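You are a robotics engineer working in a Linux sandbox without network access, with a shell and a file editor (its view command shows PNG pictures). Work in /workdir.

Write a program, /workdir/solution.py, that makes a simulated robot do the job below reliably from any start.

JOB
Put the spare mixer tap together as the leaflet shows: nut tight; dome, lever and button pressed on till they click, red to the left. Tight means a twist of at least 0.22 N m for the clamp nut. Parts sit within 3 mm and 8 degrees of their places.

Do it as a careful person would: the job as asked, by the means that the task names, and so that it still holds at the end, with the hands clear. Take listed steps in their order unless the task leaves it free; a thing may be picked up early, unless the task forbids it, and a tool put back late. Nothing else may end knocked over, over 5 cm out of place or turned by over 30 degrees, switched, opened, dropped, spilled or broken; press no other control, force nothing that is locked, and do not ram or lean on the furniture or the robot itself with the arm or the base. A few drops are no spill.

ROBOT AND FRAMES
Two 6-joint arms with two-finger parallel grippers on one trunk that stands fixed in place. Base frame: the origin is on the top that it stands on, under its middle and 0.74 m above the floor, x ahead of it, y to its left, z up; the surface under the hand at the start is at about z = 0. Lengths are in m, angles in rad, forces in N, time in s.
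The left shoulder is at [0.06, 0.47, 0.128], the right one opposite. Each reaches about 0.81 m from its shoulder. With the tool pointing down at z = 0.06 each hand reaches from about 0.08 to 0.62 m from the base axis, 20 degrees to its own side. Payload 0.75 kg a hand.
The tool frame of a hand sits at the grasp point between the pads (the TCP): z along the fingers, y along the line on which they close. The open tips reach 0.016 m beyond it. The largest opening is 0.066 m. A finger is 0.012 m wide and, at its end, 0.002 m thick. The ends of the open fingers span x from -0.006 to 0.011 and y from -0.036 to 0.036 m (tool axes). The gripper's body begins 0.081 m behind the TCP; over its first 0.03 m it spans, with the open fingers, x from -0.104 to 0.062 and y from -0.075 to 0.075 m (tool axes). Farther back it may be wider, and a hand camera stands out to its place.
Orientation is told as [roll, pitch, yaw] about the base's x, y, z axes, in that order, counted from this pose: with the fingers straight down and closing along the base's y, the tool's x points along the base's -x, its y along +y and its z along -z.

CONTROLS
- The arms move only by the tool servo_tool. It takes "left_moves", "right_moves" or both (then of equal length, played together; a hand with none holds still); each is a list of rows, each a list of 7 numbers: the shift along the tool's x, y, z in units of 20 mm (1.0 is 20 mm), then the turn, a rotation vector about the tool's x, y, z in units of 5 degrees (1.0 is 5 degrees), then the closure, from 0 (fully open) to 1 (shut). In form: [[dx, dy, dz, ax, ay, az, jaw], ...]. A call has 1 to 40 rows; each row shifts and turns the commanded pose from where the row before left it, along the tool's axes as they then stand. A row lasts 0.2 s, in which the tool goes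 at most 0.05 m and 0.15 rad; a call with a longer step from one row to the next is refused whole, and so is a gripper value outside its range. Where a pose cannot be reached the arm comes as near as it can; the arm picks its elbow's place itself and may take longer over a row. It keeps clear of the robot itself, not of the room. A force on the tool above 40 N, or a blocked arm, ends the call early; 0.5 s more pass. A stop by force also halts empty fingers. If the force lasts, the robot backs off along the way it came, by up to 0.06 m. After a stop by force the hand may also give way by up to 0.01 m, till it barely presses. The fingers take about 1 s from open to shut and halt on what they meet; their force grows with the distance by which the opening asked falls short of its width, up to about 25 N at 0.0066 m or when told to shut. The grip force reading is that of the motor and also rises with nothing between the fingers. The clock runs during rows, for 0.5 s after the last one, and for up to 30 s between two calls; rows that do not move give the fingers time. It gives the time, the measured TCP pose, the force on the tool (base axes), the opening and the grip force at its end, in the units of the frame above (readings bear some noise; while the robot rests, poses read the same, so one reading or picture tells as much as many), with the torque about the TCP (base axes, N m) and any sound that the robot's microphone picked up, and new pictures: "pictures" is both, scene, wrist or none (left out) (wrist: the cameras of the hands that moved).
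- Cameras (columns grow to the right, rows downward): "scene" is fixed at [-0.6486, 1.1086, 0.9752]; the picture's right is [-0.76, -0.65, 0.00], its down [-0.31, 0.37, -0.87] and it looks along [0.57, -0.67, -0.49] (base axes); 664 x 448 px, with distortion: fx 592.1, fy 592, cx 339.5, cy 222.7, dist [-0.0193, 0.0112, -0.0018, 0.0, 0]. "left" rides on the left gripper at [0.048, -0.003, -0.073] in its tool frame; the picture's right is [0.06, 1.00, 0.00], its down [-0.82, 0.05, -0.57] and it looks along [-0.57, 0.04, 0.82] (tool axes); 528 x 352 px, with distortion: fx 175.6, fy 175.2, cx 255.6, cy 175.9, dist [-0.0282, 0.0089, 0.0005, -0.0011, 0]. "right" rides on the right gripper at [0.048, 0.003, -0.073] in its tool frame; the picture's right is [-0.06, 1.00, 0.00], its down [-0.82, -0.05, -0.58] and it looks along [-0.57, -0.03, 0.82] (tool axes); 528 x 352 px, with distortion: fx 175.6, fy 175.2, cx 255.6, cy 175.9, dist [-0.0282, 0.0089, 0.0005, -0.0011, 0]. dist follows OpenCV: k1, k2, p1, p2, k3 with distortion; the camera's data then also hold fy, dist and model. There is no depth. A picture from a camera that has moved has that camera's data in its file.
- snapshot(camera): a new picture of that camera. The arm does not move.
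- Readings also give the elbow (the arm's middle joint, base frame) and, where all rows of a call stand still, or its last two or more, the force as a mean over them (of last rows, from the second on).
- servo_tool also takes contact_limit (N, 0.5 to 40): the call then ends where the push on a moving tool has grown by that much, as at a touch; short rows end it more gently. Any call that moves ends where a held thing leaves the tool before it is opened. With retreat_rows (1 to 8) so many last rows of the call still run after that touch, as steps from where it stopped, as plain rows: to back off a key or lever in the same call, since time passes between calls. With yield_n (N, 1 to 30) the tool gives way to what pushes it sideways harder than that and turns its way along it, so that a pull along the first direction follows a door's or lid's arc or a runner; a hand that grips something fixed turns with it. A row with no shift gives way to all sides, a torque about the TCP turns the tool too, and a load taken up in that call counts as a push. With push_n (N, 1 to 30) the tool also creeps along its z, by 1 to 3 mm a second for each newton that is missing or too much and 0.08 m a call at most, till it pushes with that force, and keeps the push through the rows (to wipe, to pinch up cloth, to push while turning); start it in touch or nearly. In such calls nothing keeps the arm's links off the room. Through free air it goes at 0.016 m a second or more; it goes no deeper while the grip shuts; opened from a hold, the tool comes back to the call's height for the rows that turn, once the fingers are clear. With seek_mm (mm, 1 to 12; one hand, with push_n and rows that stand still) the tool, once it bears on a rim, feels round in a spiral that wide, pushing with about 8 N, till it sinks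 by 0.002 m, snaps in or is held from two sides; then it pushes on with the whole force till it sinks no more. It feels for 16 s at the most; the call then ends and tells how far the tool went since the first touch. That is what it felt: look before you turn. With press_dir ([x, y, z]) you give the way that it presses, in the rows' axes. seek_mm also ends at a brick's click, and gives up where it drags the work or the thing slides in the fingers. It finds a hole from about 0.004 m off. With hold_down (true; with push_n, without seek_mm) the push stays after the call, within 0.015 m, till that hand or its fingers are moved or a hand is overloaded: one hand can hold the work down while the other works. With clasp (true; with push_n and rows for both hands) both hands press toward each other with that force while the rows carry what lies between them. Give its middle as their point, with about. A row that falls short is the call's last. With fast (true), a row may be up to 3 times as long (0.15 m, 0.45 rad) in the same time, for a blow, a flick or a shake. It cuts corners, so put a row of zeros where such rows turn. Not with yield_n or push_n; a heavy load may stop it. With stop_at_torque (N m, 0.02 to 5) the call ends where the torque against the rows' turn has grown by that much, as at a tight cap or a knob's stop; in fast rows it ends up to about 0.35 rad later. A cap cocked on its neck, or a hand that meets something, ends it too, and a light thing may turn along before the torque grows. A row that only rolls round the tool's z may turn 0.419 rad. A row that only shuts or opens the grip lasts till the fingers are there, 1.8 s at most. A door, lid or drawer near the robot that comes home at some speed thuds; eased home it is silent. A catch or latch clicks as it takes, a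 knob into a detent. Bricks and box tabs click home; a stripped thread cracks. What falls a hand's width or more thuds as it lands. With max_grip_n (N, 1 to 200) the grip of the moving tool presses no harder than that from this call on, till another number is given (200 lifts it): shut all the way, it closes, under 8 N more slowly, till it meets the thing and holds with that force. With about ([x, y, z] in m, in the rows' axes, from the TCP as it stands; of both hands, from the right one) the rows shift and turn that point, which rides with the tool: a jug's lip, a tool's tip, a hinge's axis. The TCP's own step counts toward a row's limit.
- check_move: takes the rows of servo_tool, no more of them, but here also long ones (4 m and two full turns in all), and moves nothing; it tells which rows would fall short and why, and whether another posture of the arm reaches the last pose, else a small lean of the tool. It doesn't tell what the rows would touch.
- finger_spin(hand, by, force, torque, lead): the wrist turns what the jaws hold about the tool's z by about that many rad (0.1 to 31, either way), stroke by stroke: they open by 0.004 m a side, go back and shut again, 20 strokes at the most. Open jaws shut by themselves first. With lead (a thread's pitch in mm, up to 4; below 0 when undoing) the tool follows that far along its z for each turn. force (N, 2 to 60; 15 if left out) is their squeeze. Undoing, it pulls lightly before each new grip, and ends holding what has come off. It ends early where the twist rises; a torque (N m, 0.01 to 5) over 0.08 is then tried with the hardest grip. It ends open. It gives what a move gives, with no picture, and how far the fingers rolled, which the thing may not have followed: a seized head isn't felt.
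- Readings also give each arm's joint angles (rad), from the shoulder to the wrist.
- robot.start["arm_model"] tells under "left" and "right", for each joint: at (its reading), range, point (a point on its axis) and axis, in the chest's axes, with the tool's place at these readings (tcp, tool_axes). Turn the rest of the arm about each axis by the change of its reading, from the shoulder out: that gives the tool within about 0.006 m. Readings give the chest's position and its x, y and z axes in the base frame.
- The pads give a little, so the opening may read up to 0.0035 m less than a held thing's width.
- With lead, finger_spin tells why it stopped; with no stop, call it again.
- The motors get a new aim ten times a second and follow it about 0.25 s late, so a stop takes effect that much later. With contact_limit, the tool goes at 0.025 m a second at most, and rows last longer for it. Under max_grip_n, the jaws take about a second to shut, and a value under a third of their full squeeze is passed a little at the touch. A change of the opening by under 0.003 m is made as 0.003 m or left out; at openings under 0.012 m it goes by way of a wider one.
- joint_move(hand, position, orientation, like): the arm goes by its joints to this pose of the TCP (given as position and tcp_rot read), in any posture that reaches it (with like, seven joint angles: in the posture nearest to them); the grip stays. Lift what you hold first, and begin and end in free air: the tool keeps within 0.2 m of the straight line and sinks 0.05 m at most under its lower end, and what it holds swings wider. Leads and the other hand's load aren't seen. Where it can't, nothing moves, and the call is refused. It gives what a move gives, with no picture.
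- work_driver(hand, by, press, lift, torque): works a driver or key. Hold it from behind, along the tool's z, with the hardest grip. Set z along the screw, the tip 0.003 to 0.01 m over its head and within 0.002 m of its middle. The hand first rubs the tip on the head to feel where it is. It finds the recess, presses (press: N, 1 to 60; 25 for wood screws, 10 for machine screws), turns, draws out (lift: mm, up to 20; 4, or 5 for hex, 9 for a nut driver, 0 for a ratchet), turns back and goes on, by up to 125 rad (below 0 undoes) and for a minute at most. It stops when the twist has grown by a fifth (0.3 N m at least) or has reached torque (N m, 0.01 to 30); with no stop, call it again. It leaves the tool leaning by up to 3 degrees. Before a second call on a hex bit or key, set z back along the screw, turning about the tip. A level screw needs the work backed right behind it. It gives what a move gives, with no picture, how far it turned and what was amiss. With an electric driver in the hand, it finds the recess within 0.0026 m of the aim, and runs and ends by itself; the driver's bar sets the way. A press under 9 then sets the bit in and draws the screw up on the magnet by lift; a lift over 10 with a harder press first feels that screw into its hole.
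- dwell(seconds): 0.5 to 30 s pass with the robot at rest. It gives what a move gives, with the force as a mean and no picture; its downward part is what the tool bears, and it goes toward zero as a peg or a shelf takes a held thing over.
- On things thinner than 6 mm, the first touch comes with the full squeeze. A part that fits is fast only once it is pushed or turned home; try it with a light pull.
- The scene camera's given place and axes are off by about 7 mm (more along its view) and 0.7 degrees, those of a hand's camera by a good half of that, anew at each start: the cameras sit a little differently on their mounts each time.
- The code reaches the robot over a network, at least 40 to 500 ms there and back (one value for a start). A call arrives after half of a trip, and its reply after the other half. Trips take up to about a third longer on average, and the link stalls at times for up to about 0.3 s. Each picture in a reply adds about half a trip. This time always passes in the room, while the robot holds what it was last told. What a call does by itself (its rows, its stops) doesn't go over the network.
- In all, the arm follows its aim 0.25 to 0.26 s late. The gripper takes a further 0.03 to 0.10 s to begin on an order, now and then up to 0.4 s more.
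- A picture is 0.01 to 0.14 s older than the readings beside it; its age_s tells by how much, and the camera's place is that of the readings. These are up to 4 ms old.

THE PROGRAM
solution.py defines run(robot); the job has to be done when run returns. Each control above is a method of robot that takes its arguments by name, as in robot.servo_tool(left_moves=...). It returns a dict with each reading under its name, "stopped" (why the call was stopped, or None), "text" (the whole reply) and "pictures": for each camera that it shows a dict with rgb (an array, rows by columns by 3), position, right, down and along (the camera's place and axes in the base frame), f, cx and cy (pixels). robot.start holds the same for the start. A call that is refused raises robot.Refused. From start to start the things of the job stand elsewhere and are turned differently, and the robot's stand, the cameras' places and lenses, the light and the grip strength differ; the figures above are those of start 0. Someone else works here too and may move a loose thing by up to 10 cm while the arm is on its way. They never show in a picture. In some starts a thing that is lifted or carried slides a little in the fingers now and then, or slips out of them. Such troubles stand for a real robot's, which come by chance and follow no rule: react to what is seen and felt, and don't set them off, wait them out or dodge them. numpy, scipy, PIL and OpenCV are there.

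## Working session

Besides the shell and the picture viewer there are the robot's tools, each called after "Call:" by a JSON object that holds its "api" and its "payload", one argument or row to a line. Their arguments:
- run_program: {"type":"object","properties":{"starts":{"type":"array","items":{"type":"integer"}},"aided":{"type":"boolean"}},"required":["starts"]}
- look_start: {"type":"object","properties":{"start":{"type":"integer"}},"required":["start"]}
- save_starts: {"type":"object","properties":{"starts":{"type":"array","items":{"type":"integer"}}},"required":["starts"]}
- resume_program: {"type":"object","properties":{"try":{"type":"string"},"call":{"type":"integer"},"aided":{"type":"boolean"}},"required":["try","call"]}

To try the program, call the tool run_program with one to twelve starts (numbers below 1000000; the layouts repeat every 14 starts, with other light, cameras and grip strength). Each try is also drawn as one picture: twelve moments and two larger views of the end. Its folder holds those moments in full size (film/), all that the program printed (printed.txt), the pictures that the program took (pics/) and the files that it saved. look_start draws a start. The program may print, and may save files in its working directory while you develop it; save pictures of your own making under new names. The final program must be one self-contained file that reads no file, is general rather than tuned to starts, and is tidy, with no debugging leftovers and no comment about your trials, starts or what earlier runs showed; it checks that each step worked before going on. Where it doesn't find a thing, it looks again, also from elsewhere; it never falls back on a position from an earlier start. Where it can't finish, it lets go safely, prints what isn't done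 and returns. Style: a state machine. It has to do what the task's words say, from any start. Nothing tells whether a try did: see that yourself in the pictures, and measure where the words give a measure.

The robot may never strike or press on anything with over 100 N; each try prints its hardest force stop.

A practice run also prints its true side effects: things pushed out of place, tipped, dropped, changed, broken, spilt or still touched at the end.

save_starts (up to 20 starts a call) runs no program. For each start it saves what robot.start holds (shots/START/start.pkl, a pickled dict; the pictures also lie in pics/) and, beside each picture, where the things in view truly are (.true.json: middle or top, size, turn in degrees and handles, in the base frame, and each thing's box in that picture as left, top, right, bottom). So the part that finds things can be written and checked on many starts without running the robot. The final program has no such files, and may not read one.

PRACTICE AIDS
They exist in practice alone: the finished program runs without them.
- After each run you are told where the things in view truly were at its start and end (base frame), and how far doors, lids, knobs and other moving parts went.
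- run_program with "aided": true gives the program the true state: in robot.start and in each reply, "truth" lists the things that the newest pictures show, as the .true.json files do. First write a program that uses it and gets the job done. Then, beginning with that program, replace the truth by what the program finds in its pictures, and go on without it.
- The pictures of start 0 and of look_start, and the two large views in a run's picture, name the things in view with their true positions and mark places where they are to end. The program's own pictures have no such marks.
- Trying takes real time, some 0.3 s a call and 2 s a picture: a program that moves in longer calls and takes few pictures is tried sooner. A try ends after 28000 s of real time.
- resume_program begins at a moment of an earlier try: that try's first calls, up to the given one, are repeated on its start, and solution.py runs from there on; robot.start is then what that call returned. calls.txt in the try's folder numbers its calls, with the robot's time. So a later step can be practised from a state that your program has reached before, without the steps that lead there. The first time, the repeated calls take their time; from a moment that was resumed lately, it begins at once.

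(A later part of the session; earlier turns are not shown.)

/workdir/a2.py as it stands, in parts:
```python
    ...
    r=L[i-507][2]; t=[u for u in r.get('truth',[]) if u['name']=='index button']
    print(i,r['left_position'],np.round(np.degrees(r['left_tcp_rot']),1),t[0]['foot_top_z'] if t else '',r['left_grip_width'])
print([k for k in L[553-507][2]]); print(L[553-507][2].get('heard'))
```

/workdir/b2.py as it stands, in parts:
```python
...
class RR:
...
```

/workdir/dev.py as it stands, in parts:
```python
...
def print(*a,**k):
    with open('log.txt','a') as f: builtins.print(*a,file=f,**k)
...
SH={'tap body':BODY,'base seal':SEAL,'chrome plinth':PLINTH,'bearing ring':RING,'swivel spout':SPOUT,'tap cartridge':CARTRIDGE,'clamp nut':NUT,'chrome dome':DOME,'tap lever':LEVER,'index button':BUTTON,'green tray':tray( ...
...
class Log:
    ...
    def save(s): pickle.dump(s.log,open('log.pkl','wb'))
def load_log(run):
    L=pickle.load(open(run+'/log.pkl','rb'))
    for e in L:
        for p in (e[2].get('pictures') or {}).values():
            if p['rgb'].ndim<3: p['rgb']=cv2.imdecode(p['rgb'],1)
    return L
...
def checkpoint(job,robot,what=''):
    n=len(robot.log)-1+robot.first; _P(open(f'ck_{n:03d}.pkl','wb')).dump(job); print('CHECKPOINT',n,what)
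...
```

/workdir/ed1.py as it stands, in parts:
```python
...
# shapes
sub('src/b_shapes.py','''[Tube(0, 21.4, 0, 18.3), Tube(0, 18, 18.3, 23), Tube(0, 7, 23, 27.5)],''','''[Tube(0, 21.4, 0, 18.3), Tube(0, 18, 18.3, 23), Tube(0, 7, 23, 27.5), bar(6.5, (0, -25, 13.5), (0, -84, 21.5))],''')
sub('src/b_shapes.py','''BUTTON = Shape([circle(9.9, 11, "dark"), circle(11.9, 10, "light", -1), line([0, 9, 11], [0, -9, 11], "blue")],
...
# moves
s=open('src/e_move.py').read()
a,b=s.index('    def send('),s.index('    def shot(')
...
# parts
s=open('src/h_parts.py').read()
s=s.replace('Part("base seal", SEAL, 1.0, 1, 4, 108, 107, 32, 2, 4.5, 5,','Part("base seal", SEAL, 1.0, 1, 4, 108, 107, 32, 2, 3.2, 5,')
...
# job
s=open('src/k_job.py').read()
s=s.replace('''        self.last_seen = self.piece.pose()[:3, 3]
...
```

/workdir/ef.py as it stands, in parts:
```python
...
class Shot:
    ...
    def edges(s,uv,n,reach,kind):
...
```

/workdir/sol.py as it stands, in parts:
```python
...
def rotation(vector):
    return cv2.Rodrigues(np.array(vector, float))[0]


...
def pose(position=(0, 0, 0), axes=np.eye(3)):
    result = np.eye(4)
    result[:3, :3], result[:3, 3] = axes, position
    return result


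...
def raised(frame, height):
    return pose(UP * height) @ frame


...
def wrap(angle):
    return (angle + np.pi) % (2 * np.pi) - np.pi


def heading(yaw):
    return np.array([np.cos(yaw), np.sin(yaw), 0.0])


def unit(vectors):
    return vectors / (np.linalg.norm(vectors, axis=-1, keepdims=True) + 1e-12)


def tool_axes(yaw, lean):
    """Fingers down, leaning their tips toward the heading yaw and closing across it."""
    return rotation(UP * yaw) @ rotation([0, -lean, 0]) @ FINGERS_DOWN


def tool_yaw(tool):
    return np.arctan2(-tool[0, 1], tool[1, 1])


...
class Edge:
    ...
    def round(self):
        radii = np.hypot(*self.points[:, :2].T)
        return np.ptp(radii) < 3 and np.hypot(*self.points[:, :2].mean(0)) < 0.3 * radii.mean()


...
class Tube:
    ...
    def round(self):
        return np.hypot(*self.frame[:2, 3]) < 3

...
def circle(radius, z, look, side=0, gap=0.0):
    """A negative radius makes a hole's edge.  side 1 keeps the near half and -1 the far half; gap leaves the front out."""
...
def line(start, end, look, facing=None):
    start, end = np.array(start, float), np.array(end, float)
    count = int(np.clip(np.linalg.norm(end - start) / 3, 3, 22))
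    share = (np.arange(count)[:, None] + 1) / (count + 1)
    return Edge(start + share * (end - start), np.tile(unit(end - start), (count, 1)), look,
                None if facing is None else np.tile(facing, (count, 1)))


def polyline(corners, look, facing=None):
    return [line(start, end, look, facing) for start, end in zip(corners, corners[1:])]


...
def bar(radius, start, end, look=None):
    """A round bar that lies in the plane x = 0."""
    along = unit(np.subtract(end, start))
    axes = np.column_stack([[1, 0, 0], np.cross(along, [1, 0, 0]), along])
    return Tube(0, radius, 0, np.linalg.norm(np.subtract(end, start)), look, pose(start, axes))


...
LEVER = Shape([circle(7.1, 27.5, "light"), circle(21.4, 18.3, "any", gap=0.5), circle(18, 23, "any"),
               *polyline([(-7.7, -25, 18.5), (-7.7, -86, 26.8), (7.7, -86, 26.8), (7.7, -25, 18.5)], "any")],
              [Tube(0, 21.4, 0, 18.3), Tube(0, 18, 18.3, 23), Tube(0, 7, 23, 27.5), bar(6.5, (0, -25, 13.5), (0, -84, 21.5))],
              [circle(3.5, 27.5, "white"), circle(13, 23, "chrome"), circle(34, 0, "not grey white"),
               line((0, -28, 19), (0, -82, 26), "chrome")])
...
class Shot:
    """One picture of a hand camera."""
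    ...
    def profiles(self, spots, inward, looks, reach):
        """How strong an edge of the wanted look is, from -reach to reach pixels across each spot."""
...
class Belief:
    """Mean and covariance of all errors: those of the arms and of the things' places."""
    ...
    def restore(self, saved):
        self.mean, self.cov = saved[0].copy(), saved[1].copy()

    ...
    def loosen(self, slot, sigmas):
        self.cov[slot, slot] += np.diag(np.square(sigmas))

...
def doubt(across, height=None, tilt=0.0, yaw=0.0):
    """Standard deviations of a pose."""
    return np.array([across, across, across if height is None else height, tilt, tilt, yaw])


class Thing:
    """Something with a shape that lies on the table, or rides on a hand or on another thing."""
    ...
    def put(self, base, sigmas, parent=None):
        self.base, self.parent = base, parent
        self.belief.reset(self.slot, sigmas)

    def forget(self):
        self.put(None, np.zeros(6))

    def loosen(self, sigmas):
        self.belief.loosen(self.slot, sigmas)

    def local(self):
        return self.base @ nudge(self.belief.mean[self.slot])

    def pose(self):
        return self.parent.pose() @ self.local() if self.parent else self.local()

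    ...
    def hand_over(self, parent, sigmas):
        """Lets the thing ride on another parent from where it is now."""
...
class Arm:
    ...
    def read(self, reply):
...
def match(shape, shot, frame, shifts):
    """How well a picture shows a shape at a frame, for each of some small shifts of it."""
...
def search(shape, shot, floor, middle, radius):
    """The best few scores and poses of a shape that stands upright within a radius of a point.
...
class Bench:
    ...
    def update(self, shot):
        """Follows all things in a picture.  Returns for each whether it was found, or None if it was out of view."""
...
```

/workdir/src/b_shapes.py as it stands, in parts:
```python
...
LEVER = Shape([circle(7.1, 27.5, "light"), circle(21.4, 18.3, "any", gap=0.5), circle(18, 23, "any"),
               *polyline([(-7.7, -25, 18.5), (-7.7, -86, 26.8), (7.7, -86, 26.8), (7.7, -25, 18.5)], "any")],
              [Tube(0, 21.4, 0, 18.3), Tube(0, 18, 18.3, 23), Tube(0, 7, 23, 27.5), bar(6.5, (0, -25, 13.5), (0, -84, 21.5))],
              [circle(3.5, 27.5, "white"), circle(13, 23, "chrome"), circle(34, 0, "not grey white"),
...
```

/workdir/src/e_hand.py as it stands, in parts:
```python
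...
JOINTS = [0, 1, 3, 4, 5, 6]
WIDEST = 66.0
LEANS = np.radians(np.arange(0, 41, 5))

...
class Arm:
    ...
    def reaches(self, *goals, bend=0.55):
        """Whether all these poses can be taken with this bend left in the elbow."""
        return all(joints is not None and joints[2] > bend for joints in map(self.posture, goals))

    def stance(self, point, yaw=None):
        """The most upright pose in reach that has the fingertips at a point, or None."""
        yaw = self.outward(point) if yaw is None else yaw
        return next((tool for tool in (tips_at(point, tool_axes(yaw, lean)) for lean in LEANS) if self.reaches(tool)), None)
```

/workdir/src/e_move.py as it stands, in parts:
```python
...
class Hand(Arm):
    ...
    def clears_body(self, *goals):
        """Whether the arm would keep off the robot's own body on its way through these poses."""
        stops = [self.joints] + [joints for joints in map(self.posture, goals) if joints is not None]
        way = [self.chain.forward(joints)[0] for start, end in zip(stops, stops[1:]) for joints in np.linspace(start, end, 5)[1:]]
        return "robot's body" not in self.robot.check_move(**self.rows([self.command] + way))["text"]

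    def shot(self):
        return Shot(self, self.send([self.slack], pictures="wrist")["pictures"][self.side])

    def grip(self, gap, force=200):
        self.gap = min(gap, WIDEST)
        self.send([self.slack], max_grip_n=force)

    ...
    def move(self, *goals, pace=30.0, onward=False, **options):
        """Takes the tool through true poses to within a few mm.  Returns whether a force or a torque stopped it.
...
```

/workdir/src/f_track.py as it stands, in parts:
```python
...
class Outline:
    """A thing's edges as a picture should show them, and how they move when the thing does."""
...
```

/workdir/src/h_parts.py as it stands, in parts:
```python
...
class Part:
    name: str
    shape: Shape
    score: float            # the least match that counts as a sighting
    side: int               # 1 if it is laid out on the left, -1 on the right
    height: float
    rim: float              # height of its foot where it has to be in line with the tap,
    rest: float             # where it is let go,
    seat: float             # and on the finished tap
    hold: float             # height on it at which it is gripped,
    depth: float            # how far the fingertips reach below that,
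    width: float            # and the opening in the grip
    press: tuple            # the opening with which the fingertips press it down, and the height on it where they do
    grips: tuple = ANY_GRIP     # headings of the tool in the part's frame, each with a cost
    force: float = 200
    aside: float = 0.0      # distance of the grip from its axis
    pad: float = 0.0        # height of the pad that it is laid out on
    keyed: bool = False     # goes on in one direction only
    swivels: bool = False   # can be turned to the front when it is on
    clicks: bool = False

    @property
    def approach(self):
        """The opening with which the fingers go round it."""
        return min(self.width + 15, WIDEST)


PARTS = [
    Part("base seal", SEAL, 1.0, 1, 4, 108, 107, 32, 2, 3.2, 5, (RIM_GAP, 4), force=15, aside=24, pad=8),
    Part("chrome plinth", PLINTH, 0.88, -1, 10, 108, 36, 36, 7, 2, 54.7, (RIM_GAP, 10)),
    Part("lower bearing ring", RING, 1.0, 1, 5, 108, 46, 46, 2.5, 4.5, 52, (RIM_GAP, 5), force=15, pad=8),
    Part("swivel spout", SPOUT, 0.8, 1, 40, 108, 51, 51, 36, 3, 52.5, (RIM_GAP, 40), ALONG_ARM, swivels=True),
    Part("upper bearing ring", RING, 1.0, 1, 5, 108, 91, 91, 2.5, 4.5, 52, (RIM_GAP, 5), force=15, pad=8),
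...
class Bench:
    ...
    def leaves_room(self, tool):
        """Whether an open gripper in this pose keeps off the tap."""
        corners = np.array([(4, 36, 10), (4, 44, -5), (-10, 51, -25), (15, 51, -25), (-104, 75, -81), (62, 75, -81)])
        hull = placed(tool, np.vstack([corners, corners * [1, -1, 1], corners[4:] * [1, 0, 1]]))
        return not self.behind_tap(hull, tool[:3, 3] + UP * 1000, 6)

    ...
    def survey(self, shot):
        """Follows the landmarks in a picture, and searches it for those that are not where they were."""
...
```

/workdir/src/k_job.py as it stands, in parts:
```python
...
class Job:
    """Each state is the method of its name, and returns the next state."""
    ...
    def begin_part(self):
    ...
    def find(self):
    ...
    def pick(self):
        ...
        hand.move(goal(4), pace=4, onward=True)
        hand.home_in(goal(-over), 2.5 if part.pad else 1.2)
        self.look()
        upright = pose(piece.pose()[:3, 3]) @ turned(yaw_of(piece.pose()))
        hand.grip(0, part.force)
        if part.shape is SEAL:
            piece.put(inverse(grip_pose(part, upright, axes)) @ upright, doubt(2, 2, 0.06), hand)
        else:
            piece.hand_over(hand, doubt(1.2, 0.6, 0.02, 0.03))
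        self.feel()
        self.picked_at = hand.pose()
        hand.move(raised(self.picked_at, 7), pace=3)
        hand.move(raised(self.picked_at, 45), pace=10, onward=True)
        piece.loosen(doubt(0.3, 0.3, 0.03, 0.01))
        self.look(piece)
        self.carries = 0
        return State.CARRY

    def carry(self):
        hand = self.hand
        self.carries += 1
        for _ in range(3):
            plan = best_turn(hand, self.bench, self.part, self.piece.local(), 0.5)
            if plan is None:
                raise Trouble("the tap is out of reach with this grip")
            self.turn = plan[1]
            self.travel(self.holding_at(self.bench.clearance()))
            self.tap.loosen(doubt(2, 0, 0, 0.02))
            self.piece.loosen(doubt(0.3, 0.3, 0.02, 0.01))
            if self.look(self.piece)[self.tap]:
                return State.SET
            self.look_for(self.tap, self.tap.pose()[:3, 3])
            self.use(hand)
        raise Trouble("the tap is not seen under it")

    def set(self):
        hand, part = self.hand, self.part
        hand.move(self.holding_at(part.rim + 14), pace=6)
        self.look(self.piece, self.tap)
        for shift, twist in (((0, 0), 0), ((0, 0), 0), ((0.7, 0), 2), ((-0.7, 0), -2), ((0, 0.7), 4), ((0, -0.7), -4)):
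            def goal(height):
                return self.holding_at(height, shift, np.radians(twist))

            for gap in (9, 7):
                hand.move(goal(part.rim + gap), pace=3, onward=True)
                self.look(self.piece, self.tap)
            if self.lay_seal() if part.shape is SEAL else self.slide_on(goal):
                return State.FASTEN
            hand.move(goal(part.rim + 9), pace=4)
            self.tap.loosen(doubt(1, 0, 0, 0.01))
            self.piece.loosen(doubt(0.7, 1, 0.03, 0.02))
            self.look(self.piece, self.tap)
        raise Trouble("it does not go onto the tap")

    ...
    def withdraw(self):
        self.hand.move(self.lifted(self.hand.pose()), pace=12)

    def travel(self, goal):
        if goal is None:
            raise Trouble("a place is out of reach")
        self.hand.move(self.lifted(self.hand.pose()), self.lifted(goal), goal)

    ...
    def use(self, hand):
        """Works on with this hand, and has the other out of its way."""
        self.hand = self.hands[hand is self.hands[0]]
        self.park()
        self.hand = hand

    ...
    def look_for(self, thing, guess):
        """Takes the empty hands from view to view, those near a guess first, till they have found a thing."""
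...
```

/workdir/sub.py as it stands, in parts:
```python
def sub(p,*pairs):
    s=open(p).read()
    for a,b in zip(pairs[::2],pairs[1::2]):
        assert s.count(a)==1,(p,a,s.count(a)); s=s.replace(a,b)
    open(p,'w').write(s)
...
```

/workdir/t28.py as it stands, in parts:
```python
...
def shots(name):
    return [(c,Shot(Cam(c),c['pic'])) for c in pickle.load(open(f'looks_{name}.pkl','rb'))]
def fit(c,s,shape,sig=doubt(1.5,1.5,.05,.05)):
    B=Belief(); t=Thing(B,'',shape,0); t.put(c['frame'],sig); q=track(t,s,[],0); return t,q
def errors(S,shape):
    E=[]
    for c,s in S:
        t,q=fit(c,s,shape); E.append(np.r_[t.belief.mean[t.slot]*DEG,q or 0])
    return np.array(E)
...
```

View /workdir/v/a.png

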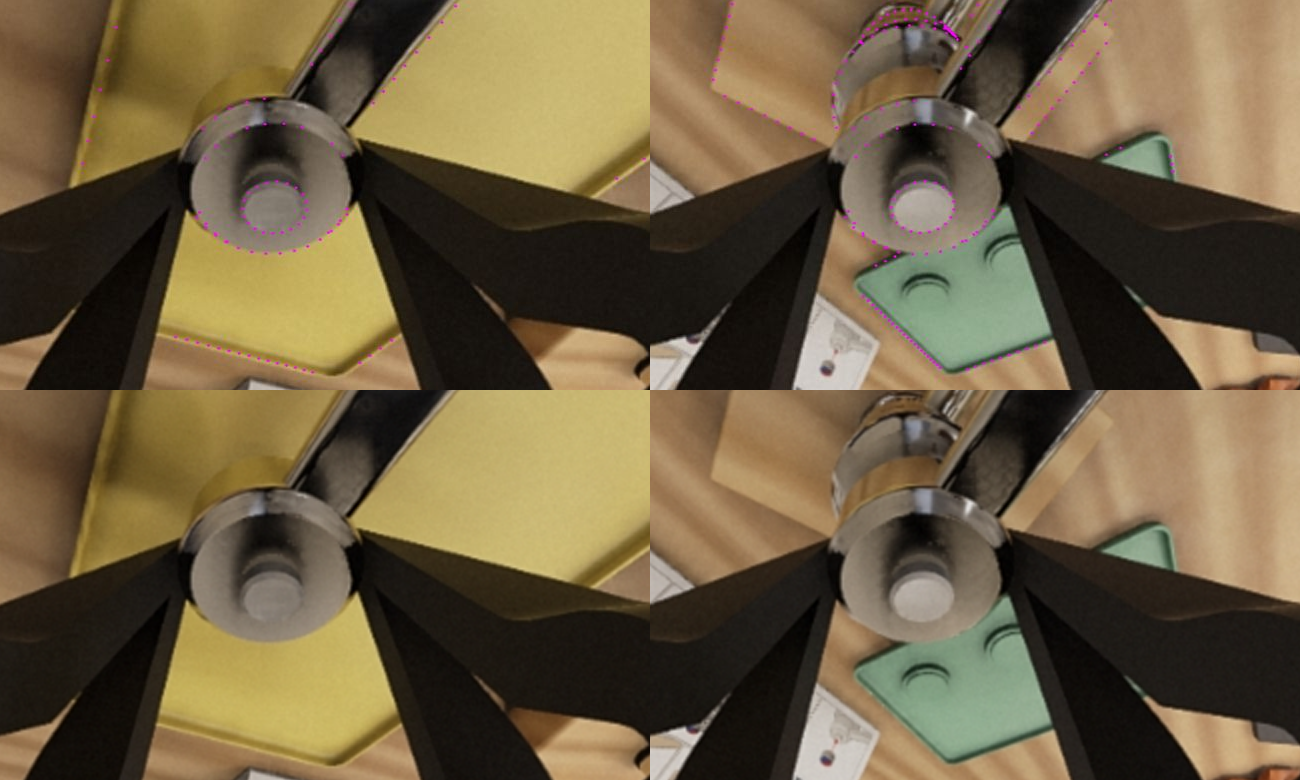

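```bash
cd /workdir && sed -i "s/if not c or not tr or c\[0\]\['tilt'\]>0: continue/if not c or not tr or c[0]['tilt']>0 or not all(t.known for t in job.bench.trays): continue/" t27.py && python3 t27.py lever && python3 t28.py
```

```text
76 [0.044, 0.109, 0.028]
1 19 [ 0.86  0.38  0.08  0.56 -1.88  0.37  0.74] [0.87 0.47 0.63 1.04 1.95 0.55 0.07]
2 19 [ 0.79  0.07 -0.04 -0.31 -1.71  0.17  0.75] [0.66 0.51 0.74 1.09 1.53 0.61 0.06]
3 19 [ 0.11 -0.19  0.09 -0.06 -0.36  0.36  0.71] [0.26 0.3  0.36 0.33 0.83 0.53 0.05]
```

View /workdir/v/a.png

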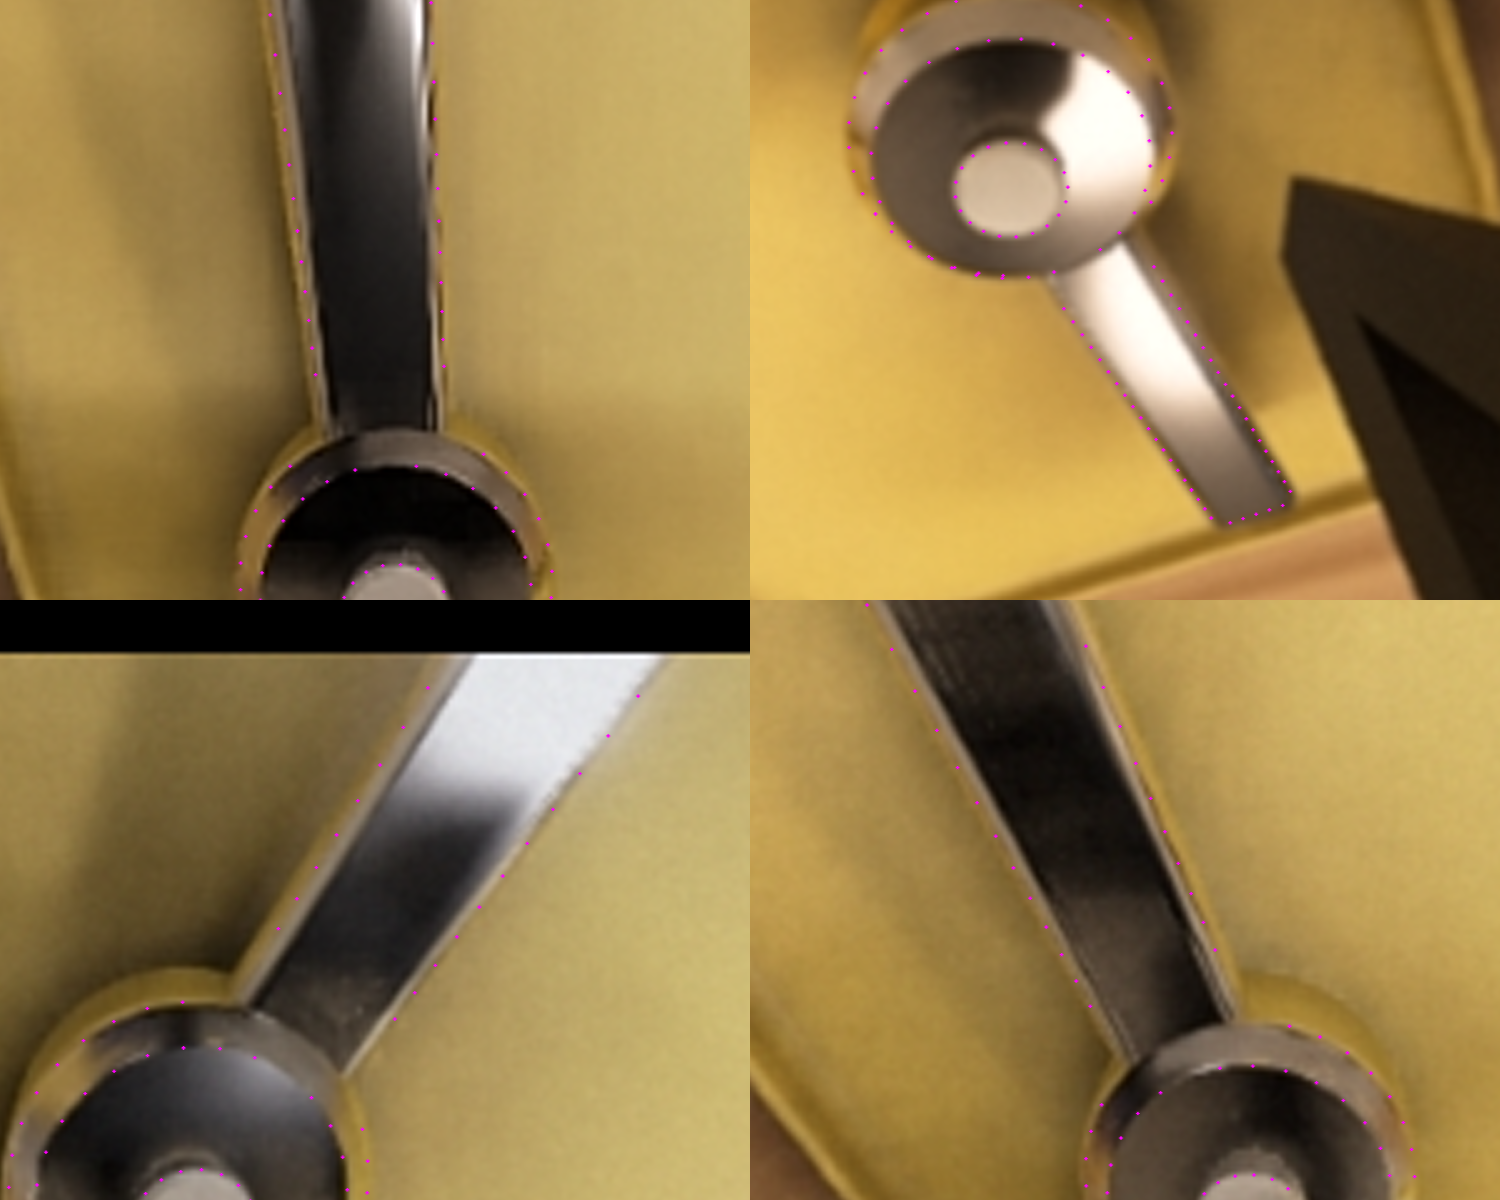

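```bash
cd /workdir && cat > t29.py <<'EOF'
from t28 import *
S=shots('lever'); hub=replace(LEVER,edges=LEVER.edges[:3])
F=[fit(c,s,hub,doubt(1,.3,0,0.003))[0].pose() for c,s in S]
def strength(edge,shape=LEVER):
    v=[]
    for (c,s),f in zip(S,F):
        B=Belief(); t=Thing(B,'',replace(shape,edges=[edge]),0); t.put(f,doubt(0)); o=Outline(t,s,[])
        if len(o.spots)>3:
            p=s.profiles(o.spots,o.inward,o.looks,1); p=p[:,p.shape[1]//2]; v+=list(p/(p+10))
    return np.mean(v)
for y0,y1 in ((-25,-50),(-55,-84)):
    print(y0,y1); z=lambda y:18.5+(-25-y)*8.3/61
    for dz in (-3,-1.5,0,1,2,3):
        print('%4.1f'%dz,' '.join('%2d'%(50*sum(strength(line((sg*w,y0,z(y0)+dz),(sg*w,y1,z(y1)+dz),'any')) for sg in(1,-1))) for w in np.arange(5,9.1,.4)))
print('w   ',' '.join('%2d'%(10*w) for w in np.arange(5,9.1,.4)))
EOF
time python3 t29.py
```

```text
-25 -50
numpy/_core/fromnumeric.py:3860: RuntimeWarning: Mean of empty slice.
  return _methods._mean(a, axis=axis, dtype=dtype,
numpy/_core/_methods.py:144: RuntimeWarning: invalid value encountered in scalar divide
  ret = ret.dtype.type(ret / rcount)
Traceback (most recent call last):
  File "/workdir/t29.py", line 14, in <module>
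    print('%4.1f'%dz,' '.join('%2d'%(50*sum(strength(line((sg*w,y0,z(y0)+dz),(sg*w,y1,z(y1)+dz),'any')) for sg in(1,-1))) for w in np.arange(5,9.1,.4)))
                     ~~~~~~~~^^^^^^^^^^^^^^^^^^^^^^^^^^^^^^^^^^^^^^^^^^^^^^^^^^^^^^^^^^^^^^^^^^^^^^^^^^^^^^^^^^^^^^^^^^^^^^^^^^^^^^^^^^^^^^^^^^^^^^^^^^
  File "/workdir/t29.py", line 14, in <genexpr>
    print('%4.1f'%dz,' '.join('%2d'%(50*sum(strength(line((sg*w,y0,z(y0)+dz),(sg*w,y1,z(y1)+dz),'any')) for sg in(1,-1))) for w in np.arange(5,9.1,.4)))
                              ~~~~~^^~~~~~~~~~~~~~~~~~~~~~~~~~~~~~~~~~~~~~~~~~~~~~~~~~~~~~~~~~~~~~~~~~~~~~~~~~~~~~~~~~~~~
ValueError: cannot convert float NaN to integer

real	0m1.421s
user	0m2.015s
sys	0m0.235s
```

```bash
cd /workdir && sed -i 's/def strength(edge,shape=LEVER)/def strength(edge,shape=replace(LEVER,tubes=LEVER.tubes[:3]))/' t29.py && time python3 t29.py
```

```text
-25 -50
-3.0 47 54 60 64 66 65 64 64 62 60 56
-1.5 48 55 62 66 67 66 64 63 62 60 54
 0.0 49 57 64 68 68 66 64 62 62 58 50
 1.0 50 59 65 68 68 66 64 62 60 56 48
 2.0 51 60 66 68 68 66 63 61 59 54 46
 3.0 53 61 66 68 67 65 62 60 57 52 45
-55 -84
-3.0 46 51 56 60 64 66 68 71 71 70 68
-1.5 47 53 58 62 65 67 69 71 71 70 67
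 0.0 48 55 60 63 66 68 70 71 71 70 66
 1.0 49 56 61 64 67 68 70 71 71 69 65
 2.0 51 58 62 65 67 68 70 70 70 68 63
 3.0 52 59 62 65 67 68 69 69 68 66 60
w    50 54 58 62 66 70 74 78 82 86 90
real	0m11.169s
user	0m11.816s
sys	0m0.180s
```

```bash
cd /workdir && cat > t30.py <<'EOF'
"""tilt of the held piece at the third look of SET: true, by the frozen grip, by the frozen grip squared to the pads"""
from b2 import *
from collections import defaultdict
R=defaultdict(list)
for d in sorted(glob.glob('runs/06[57]_*')):
    lines=open(d+'/log.txt').read().split('\n'); L=load_log(d)
    for i,l in enumerate(lines):
        m=re.match(r'(\d+) t=\d+ == (.*) SET$',l)
        if not m or 'seal' in l or 'ring' in l: continue
        prev=[k for k in lines[:i] if ' == ' in k][-2:]
        if not prev[0].endswith('PICK'): continue
        g=int([k for k in lines[:i] if ' grip (0' in k][-1].split()[0])
        looks=[int(k.split()[0]) for k in lines[i+1:i+14] if ' look ' in k][:3]
        if len(looks)<3: continue
        j0=restore(f'{d}/ck_{int(prev[1].split()[0]):03d}.pkl',RR()); up=j0.picked_at[2,:3].copy()
        job=restore(f'{d}/ck_{int(m.group(1)):03d}.pkl',RR()); h=job.hand
        for n in looks:
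            r=L[n][2]; h.read(r); job.bench.update(Shot(h,r['pictures'][h.side]))
        c=[t for t in r['truth'] if SH.get(t['name']) is job.part.shape]
        if not c: continue
        t=lambda v:np.degrees(np.arccos((h.pose()[:3,:3]@unit(v))[2]))
        R[m.group(2)].append((c[0]['tilt'],t(up),t(up*[1,0,1]),t(job.piece.local()[:3,2])))
for k,v in R.items():
    v=np.array(v); print(k,len(v),'true mean %.1f'%v[:,0].mean(),'rms frozen %.1f squared %.1f filter %.1f'%tuple(np.sqrt(((v[:,1:]-v[:,:1])**2).mean(0))))
    print('   ',' '.join('%d/%.1f'%(a[0],a[2]) for a in v))
EOF
time python3 t30.py
```

```text
chrome plinth 22 true mean 0.8 rms frozen 0.3 squared 0.3 filter 0.7
    1/1.1 1/0.6 1/0.6 1/1.3 1/0.6 1/0.6 1/1.1 1/1.0 0/0.4 1/1.2 1/1.3 1/0.5 1/1.0 1/0.5 1/1.1 1/0.6 0/0.3 0/0.2 0/0.5 1/0.9 1/0.8 1/1.0
swivel spout 22 true mean 0.7 rms frozen 0.3 squared 0.3 filter 0.7
    1/0.9 1/1.0 0/0.3 1/1.3 0/0.4 1/1.1 0/0.3 1/1.0 1/1.6 1/1.3 0/0.4 1/1.0 1/1.0 2/1.9 1/1.3 1/1.0 0/0.5 1/1.8 0/0.2 1/1.1 1/1.3 0/0.3
cartridge 20 true mean 0.3 rms frozen 0.6 squared 0.6 filter 0.5
    0/0.9 0/0.5 1/0.6 0/1.3 1/1.0 0/0.1 0/0.2 0/0.2 0/0.5 1/0.5 0/0.1 0/0.9 0/0.2 0/0.4 0/0.7 1/1.0 0/0.2 0/0.8 1/0.5 1/0.4
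clamp nut 20 true mean 0.5 rms frozen 0.5 squared 0.4 filter 0.5
    0/0.3 0/0.1 0/0.2 0/0.1 0/0.6 0/0.1 1/0.6 1/0.5 1/0.3 1/0.3 1/0.7 1/1.1 1/0.5 0/0.5 0/0.3 1/0.4 0/0.4 0/0.5 1/0.7 0/0.3
chrome dome 20 true mean 1.4 rms frozen 0.4 squared 0.4 filter 1.2
    0/0.3 1/1.1 2/1.3 2/1.9 2/1.8 2/2.1 1/1.1 1/1.4 1/0.8 0/0.9 1/1.5 1/1.5 2/1.3 1/1.3 2/2.0 2/1.7 2/2.2 1/1.7 2/1.6 1/0.9
lever 22 true mean 1.8 rms frozen 0.6 squared 0.5 filter 1.7
    1/0.6 2/2.0 2/1.7 2/0.7 1/1.2 1/0.8 0/0.3 1/0.3 2/1.9 2/2.1 3/2.7 2/1.2 4/3.5 3/2.4 3/2.7 1/1.0 1/2.2 1/0.6 1/0.9 2/1.5 2/1.5 2/2.6
index button 18 true mean 0.9 rms frozen 0.7 squared 0.7 filter 1.0
    1/0.7 1/2.7 0/0.3 1/0.5 1/0.4 0/0.8 1/0.7 2/1.1 1/1.3 1/1.2 0/0.1 1/1.0 0/1.4 1/0.6 1/0.2 1/0.8 2/1.3 2/0.9
real	0m39.527s
user	1m6.546s
sys	0m0.525s
```

```bash
cd /workdir && cat > t31.py <<'EOF'
"""true change of yaw in the grip"""
from b2 import *
from collections import defaultdict
R=defaultdict(list)
for d in sorted(glob.glob('runs/06[57]_*')):
    lines=open(d+'/log.txt').read().split('\n'); L=pickle.load(open(d+'/log.pkl','rb'))
    for i,l in enumerate(lines):
        m=re.match(r'(\d+) t=\d+ == (.*) CARRY$',l)
        if not m or not re.search('lever|spout|cart|button',l): continue
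        prev=[k for k in lines[:i] if ' == ' in k][-1:]
        if not prev[0].endswith('PICK'): continue
        g=int([k for k in lines[:i] if ' grip (0' in k][-1].split()[0]); n=int(m.group(1))
        job=restore(f'{d}/ck_{n:03d}.pkl',RR()); y=[[t['yaw'] for t in L[k][2]['truth'] if SH.get(t['name']) is job.part.shape] for k in (g-1,n)]
        e=[re.search(r'\] y(-?\d+) true',k) for k in lines[:i] if ' look ' in k][-2:]
        if all(y) and all(e): R[m.group(2)].append((y[1][0]-y[0][0]-np.degrees(wrap(tool_yaw(job.hand.pose())-tool_yaw(job.picked_at))),int(e[0].group(1)),int(e[1].group(1))))
for k,v in R.items():
    v=np.array(v); print(k,'change',v[:,0].round(0).astype(int),'rms change, err before, after',np.sqrt((v**2).mean(0)))
EOF
time python3 t31.py
```

```text
swivel spout change [ 0  0  0  0  0  0  0  0  0  0  0  0  0  1  0  0 -1  0  0  0  0  0] rms change, err before, after [0.26 0.93 1.37]
cartridge change [-1  0 -1 -1  0  0 -1  0 -1  0  1  0 -1  0  1  0  0  0 -1  0] rms change, err before, after [0.72 0.55 0.59]
lever change [0 1 0 1 1 1 1 0 1 0 1 0 1 0 0 0 0 1 1 1 0 0 1] rms change, err before, after [0.8  1.12 0.81]
index button change [ 0 -1  1  0  0  0 -2  0  0 -1  0 -1  0  0  1  0  1  0] rms change, err before, after [0.74 0.71 1.08]
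real	0m1.921s
user	0m1.941s
sys	0m0.168s
```

```bash
cd /workdir && cat > t32.py <<'EOF'
from t28 import *
S=shots('lever')
for w0,w1,z0,z1,extra_ in ((7.7,7.7,18.5,26.8,0),(6.4,8.3,18.5,26.8,0),(6,8.3,19.5,26.8,0),(6,7.7,19.5,26.8,0),(6,7.2,19.5,27.5,0),(6,8.3,19.5,26.8,1),(6,7.7,19.5,26.8,1)):
    sh=replace(LEVER,edges=LEVER.edges[:3]+polyline([(-w0,-25,z0),(-w1,-86,z1),(w1,-86,z1),(w0,-25,z0)],'any')+[circle(21.6,0,'any',1)]*extra_,tubes=LEVER.tubes[:3]+[bar(5.5, (0, -25, 13), (0, -84, 21))])
    print(w0,w1,z0,z1,extra_)
    for k in (0,2,3):
        E=errors([x for x in S if x[0]['k']==k],sh); print('  ',k,E.mean(0)[3:],E.std(0)[3:],E[:,6].min().round(2))
EOF
time python3 t32.py
```

```text
7.7 7.7 18.5 26.8 0
   0 [-0.31 -1.15 -0.04  0.76] [1.01 1.98 0.6  0.06] 0.65
   2 [-0.31 -1.71  0.17  0.75] [1.09 1.53 0.61 0.06] 0.65
   3 [-0.06 -0.36  0.36  0.71] [0.33 0.83 0.53 0.05] 0.64
6.4 8.3 18.5 26.8 0
   0 [-0.01 -0.82 -0.34  0.77] [0.8  1.28 0.73 0.05] 0.68
   2 [ 0.   -1.94 -0.29  0.74] [1.   1.51 0.75 0.05] 0.65
   3 [ 0.15 -0.5  -0.07  0.69] [0.56 0.78 0.79 0.04] 0.62
6 8.3 19.5 26.8 0
   0 [ 0.15 -0.94 -0.26  0.77] [0.71 1.33 0.68 0.05] 0.68
   2 [-0.01 -1.94 -0.08  0.73] [0.88 1.57 0.7  0.07] 0.57
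   3 [ 0.09 -0.48 -0.01  0.68] [0.51 0.79 0.76 0.04] 0.63
6 7.7 19.5 26.8 0
   0 [ 0.01 -0.97 -0.27  0.77] [0.79 1.36 0.77 0.05] 0.68
   2 [-0.21 -2.17 -0.25  0.73] [1.03 1.57 0.67 0.06] 0.61
   3 [ 0.04 -0.45 -0.06  0.7 ] [0.44 0.82 0.62 0.05] 0.59
6 7.2 19.5 27.5 0
   0 [ 0.25 -0.92  0.11  0.77] [0.73 1.29 0.77 0.06] 0.67
   2 [ 0.23 -1.86 -0.15  0.74] [0.94 1.46 0.73 0.06] 0.65
   3 [ 0.25 -0.46 -0.09  0.69] [0.31 0.79 0.61 0.04] 0.62
6 8.3 19.5 26.8 1
   0 [ 0.41 -0.7  -0.29  0.74] [1.29 1.27 0.68 0.05] 0.63
   2 [ 0.   -1.24 -0.1   0.71] [1.03 1.37 0.64 0.04] 0.65
   3 [ 0.06 -0.65 -0.02  0.69] [0.4  0.65 0.78 0.03] 0.63
6 7.7 19.5 26.8 1
   0 [ 0.17 -0.79 -0.13  0.74] [0.99 1.36 0.86 0.05] 0.62
   2 [ 0.   -1.3  -0.15  0.73] [0.89 1.24 0.64 0.05] 0.66
   3 [ 0.01 -0.62  0.03  0.69] [0.34 0.61 0.65 0.05] 0.61
real	0m5.571s
user	0m9.506s
sys	0m0.888s
```

```bash
cd /workdir && cat > e1.py <<'EOF'
from sub import *
sub('src/b_shapes.py','[(-7.7, -25, 18.5), (-7.7, -86, 26.8), (7.7, -86, 26.8), (7.7, -25, 18.5)]','[(-6.6, -25, 18.5), (-8, -86, 26.8), (8, -86, 26.8), (6.6, -25, 18.5)]',
'bar(6.5, (0, -25, 13.5), (0, -84, 21.5))','bar(6, (0, -25, 13.3), (0, -84, 21.3))')
sub('src/h_parts.py','''        return min(self.width + 15, WIDEST)
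''','''        return min(self.width + 15, WIDEST)

    @property
    def wobble(self):
        """How far it may tilt in the fingers during one move."""
        return 0.004 if self.force == FULL_GRIP else 0.025
''','force: float = 200','force: float = FULL_GRIP')
sub('src/e_hand.py','WIDEST = 66.0\n','WIDEST, FULL_GRIP = 66.0, 200\n')
sub('src/e_move.py','def grip(self, gap, force=200)','def grip(self, gap, force=FULL_GRIP)')
sub('src/k_job.py',
'piece.hand_over(hand, doubt(1.2, 0.6, 0.02, 0.03))','piece.hand_over(hand, doubt(1.2, 0.6, part.wobble, 0.02))',
'piece.loosen(doubt(0.3, 0.3, 0.03, 0.01))','piece.loosen(doubt(0.3, 0.3, part.wobble, 0.005))',
'self.piece.loosen(doubt(0.3, 0.3, 0.02, 0.01))','self.piece.loosen(doubt(0.3, 0.3, self.part.wobble, 0.005))',
'self.piece.loosen(doubt(0.7, 1, 0.03, 0.02))','self.piece.loosen(doubt(0.7, 1, part.wobble + 0.005, 0.02))')
EOF
python3 e1.py; cat > x6.py <<'EOF'
# ---- dev: scatter parts
def run(robot):
    robot=Log(robot); job=Job(robot); job.survey()
    rnd=np.random.default_rng(int(abs(robot.start['left_position'][0]*1e4+robot.start['right_position'][1]*1e5)))
    def truth(part): return [(np.round(np.array(t['centre'])*1e3),t.get('yaw'),t.get('tilt')) for t in robot.last.get('truth',[]) if SH.get(t['name']) is part.shape]
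    try:
        for k in (3,5,8,9,7,6):
            job.waiting=[PARTS[k]]; job.begin_part()
            try:
                job.look_for(job.tap,np.array([330.,0,0])) if not job.tap.known else 0
                job.find(); job.pick(); h=job.hand
                for _ in range(30):
                    p=np.array([rnd.uniform(200,450),h.sign*rnd.uniform(110,230),rnd.uniform(110,150)])
                    T=pose(p,rotation(rnd.uniform(.5,.75)*heading(rnd.uniform(0,6.3)))@h.pose()[:3,:3])
                    if h.reaches(T,raised(T,70)) and job.bench.leaves_room(T) and h.clears_body(raised(T,70),T): break
                job.withdraw(); h.move(raised(h.pose(),30),raised(T,70),T); job.piece.forget(); h.grip(66); h.move(raised(T,70))
                job.travel(h.stance(np.array([p[0],p[1],190]))); h.shot(); print(job.part.name,p.round(),truth(job.part))
            except Trouble as t: print(job.part.name,t); job.piece.forget(); job.hand.grip(66); job.withdraw()
        job.waiting=list(PARTS); job.begin_part()
        for h in job.hands:
            job.use(h)
            for x,y in ((230,60),(370,60),(370,250),(230,250)):
                job.travel(pose((x,y*h.sign,210),tool_axes(0,0))); job.bench.update(h.shot()); checkpoint(job,robot,'view')
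    except Exception: print(traceback.format_exc())
    finally: robot.save()
EOF
./build.sh dev.py x6.py; python3 -c "
from b2 import *
job=restore('runs/067_start50/ck_196.pkl',RR()); print(job.hands[0].chain.limits.T)
L=pickle.load(open('runs/067_start50/log.pkl','rb')); print([t for t in L[196][2]['truth'] if 'spout' in t['name']])"
```

```text
[[-2.93 -1.7   0.42 -2.93 -1.71 -2.93]
 [ 2.93  1.1   2.99  2.93  2.08  2.93]]
[{'name': 'swivel spout', 'centre': [0.269, -0.049, 0.072], 'size': [0.053, 0.178, 0.058], 'yaw': -57.0, 'tilt': 49, 'foot_top_z': [-0.016, 0.159]}]
```

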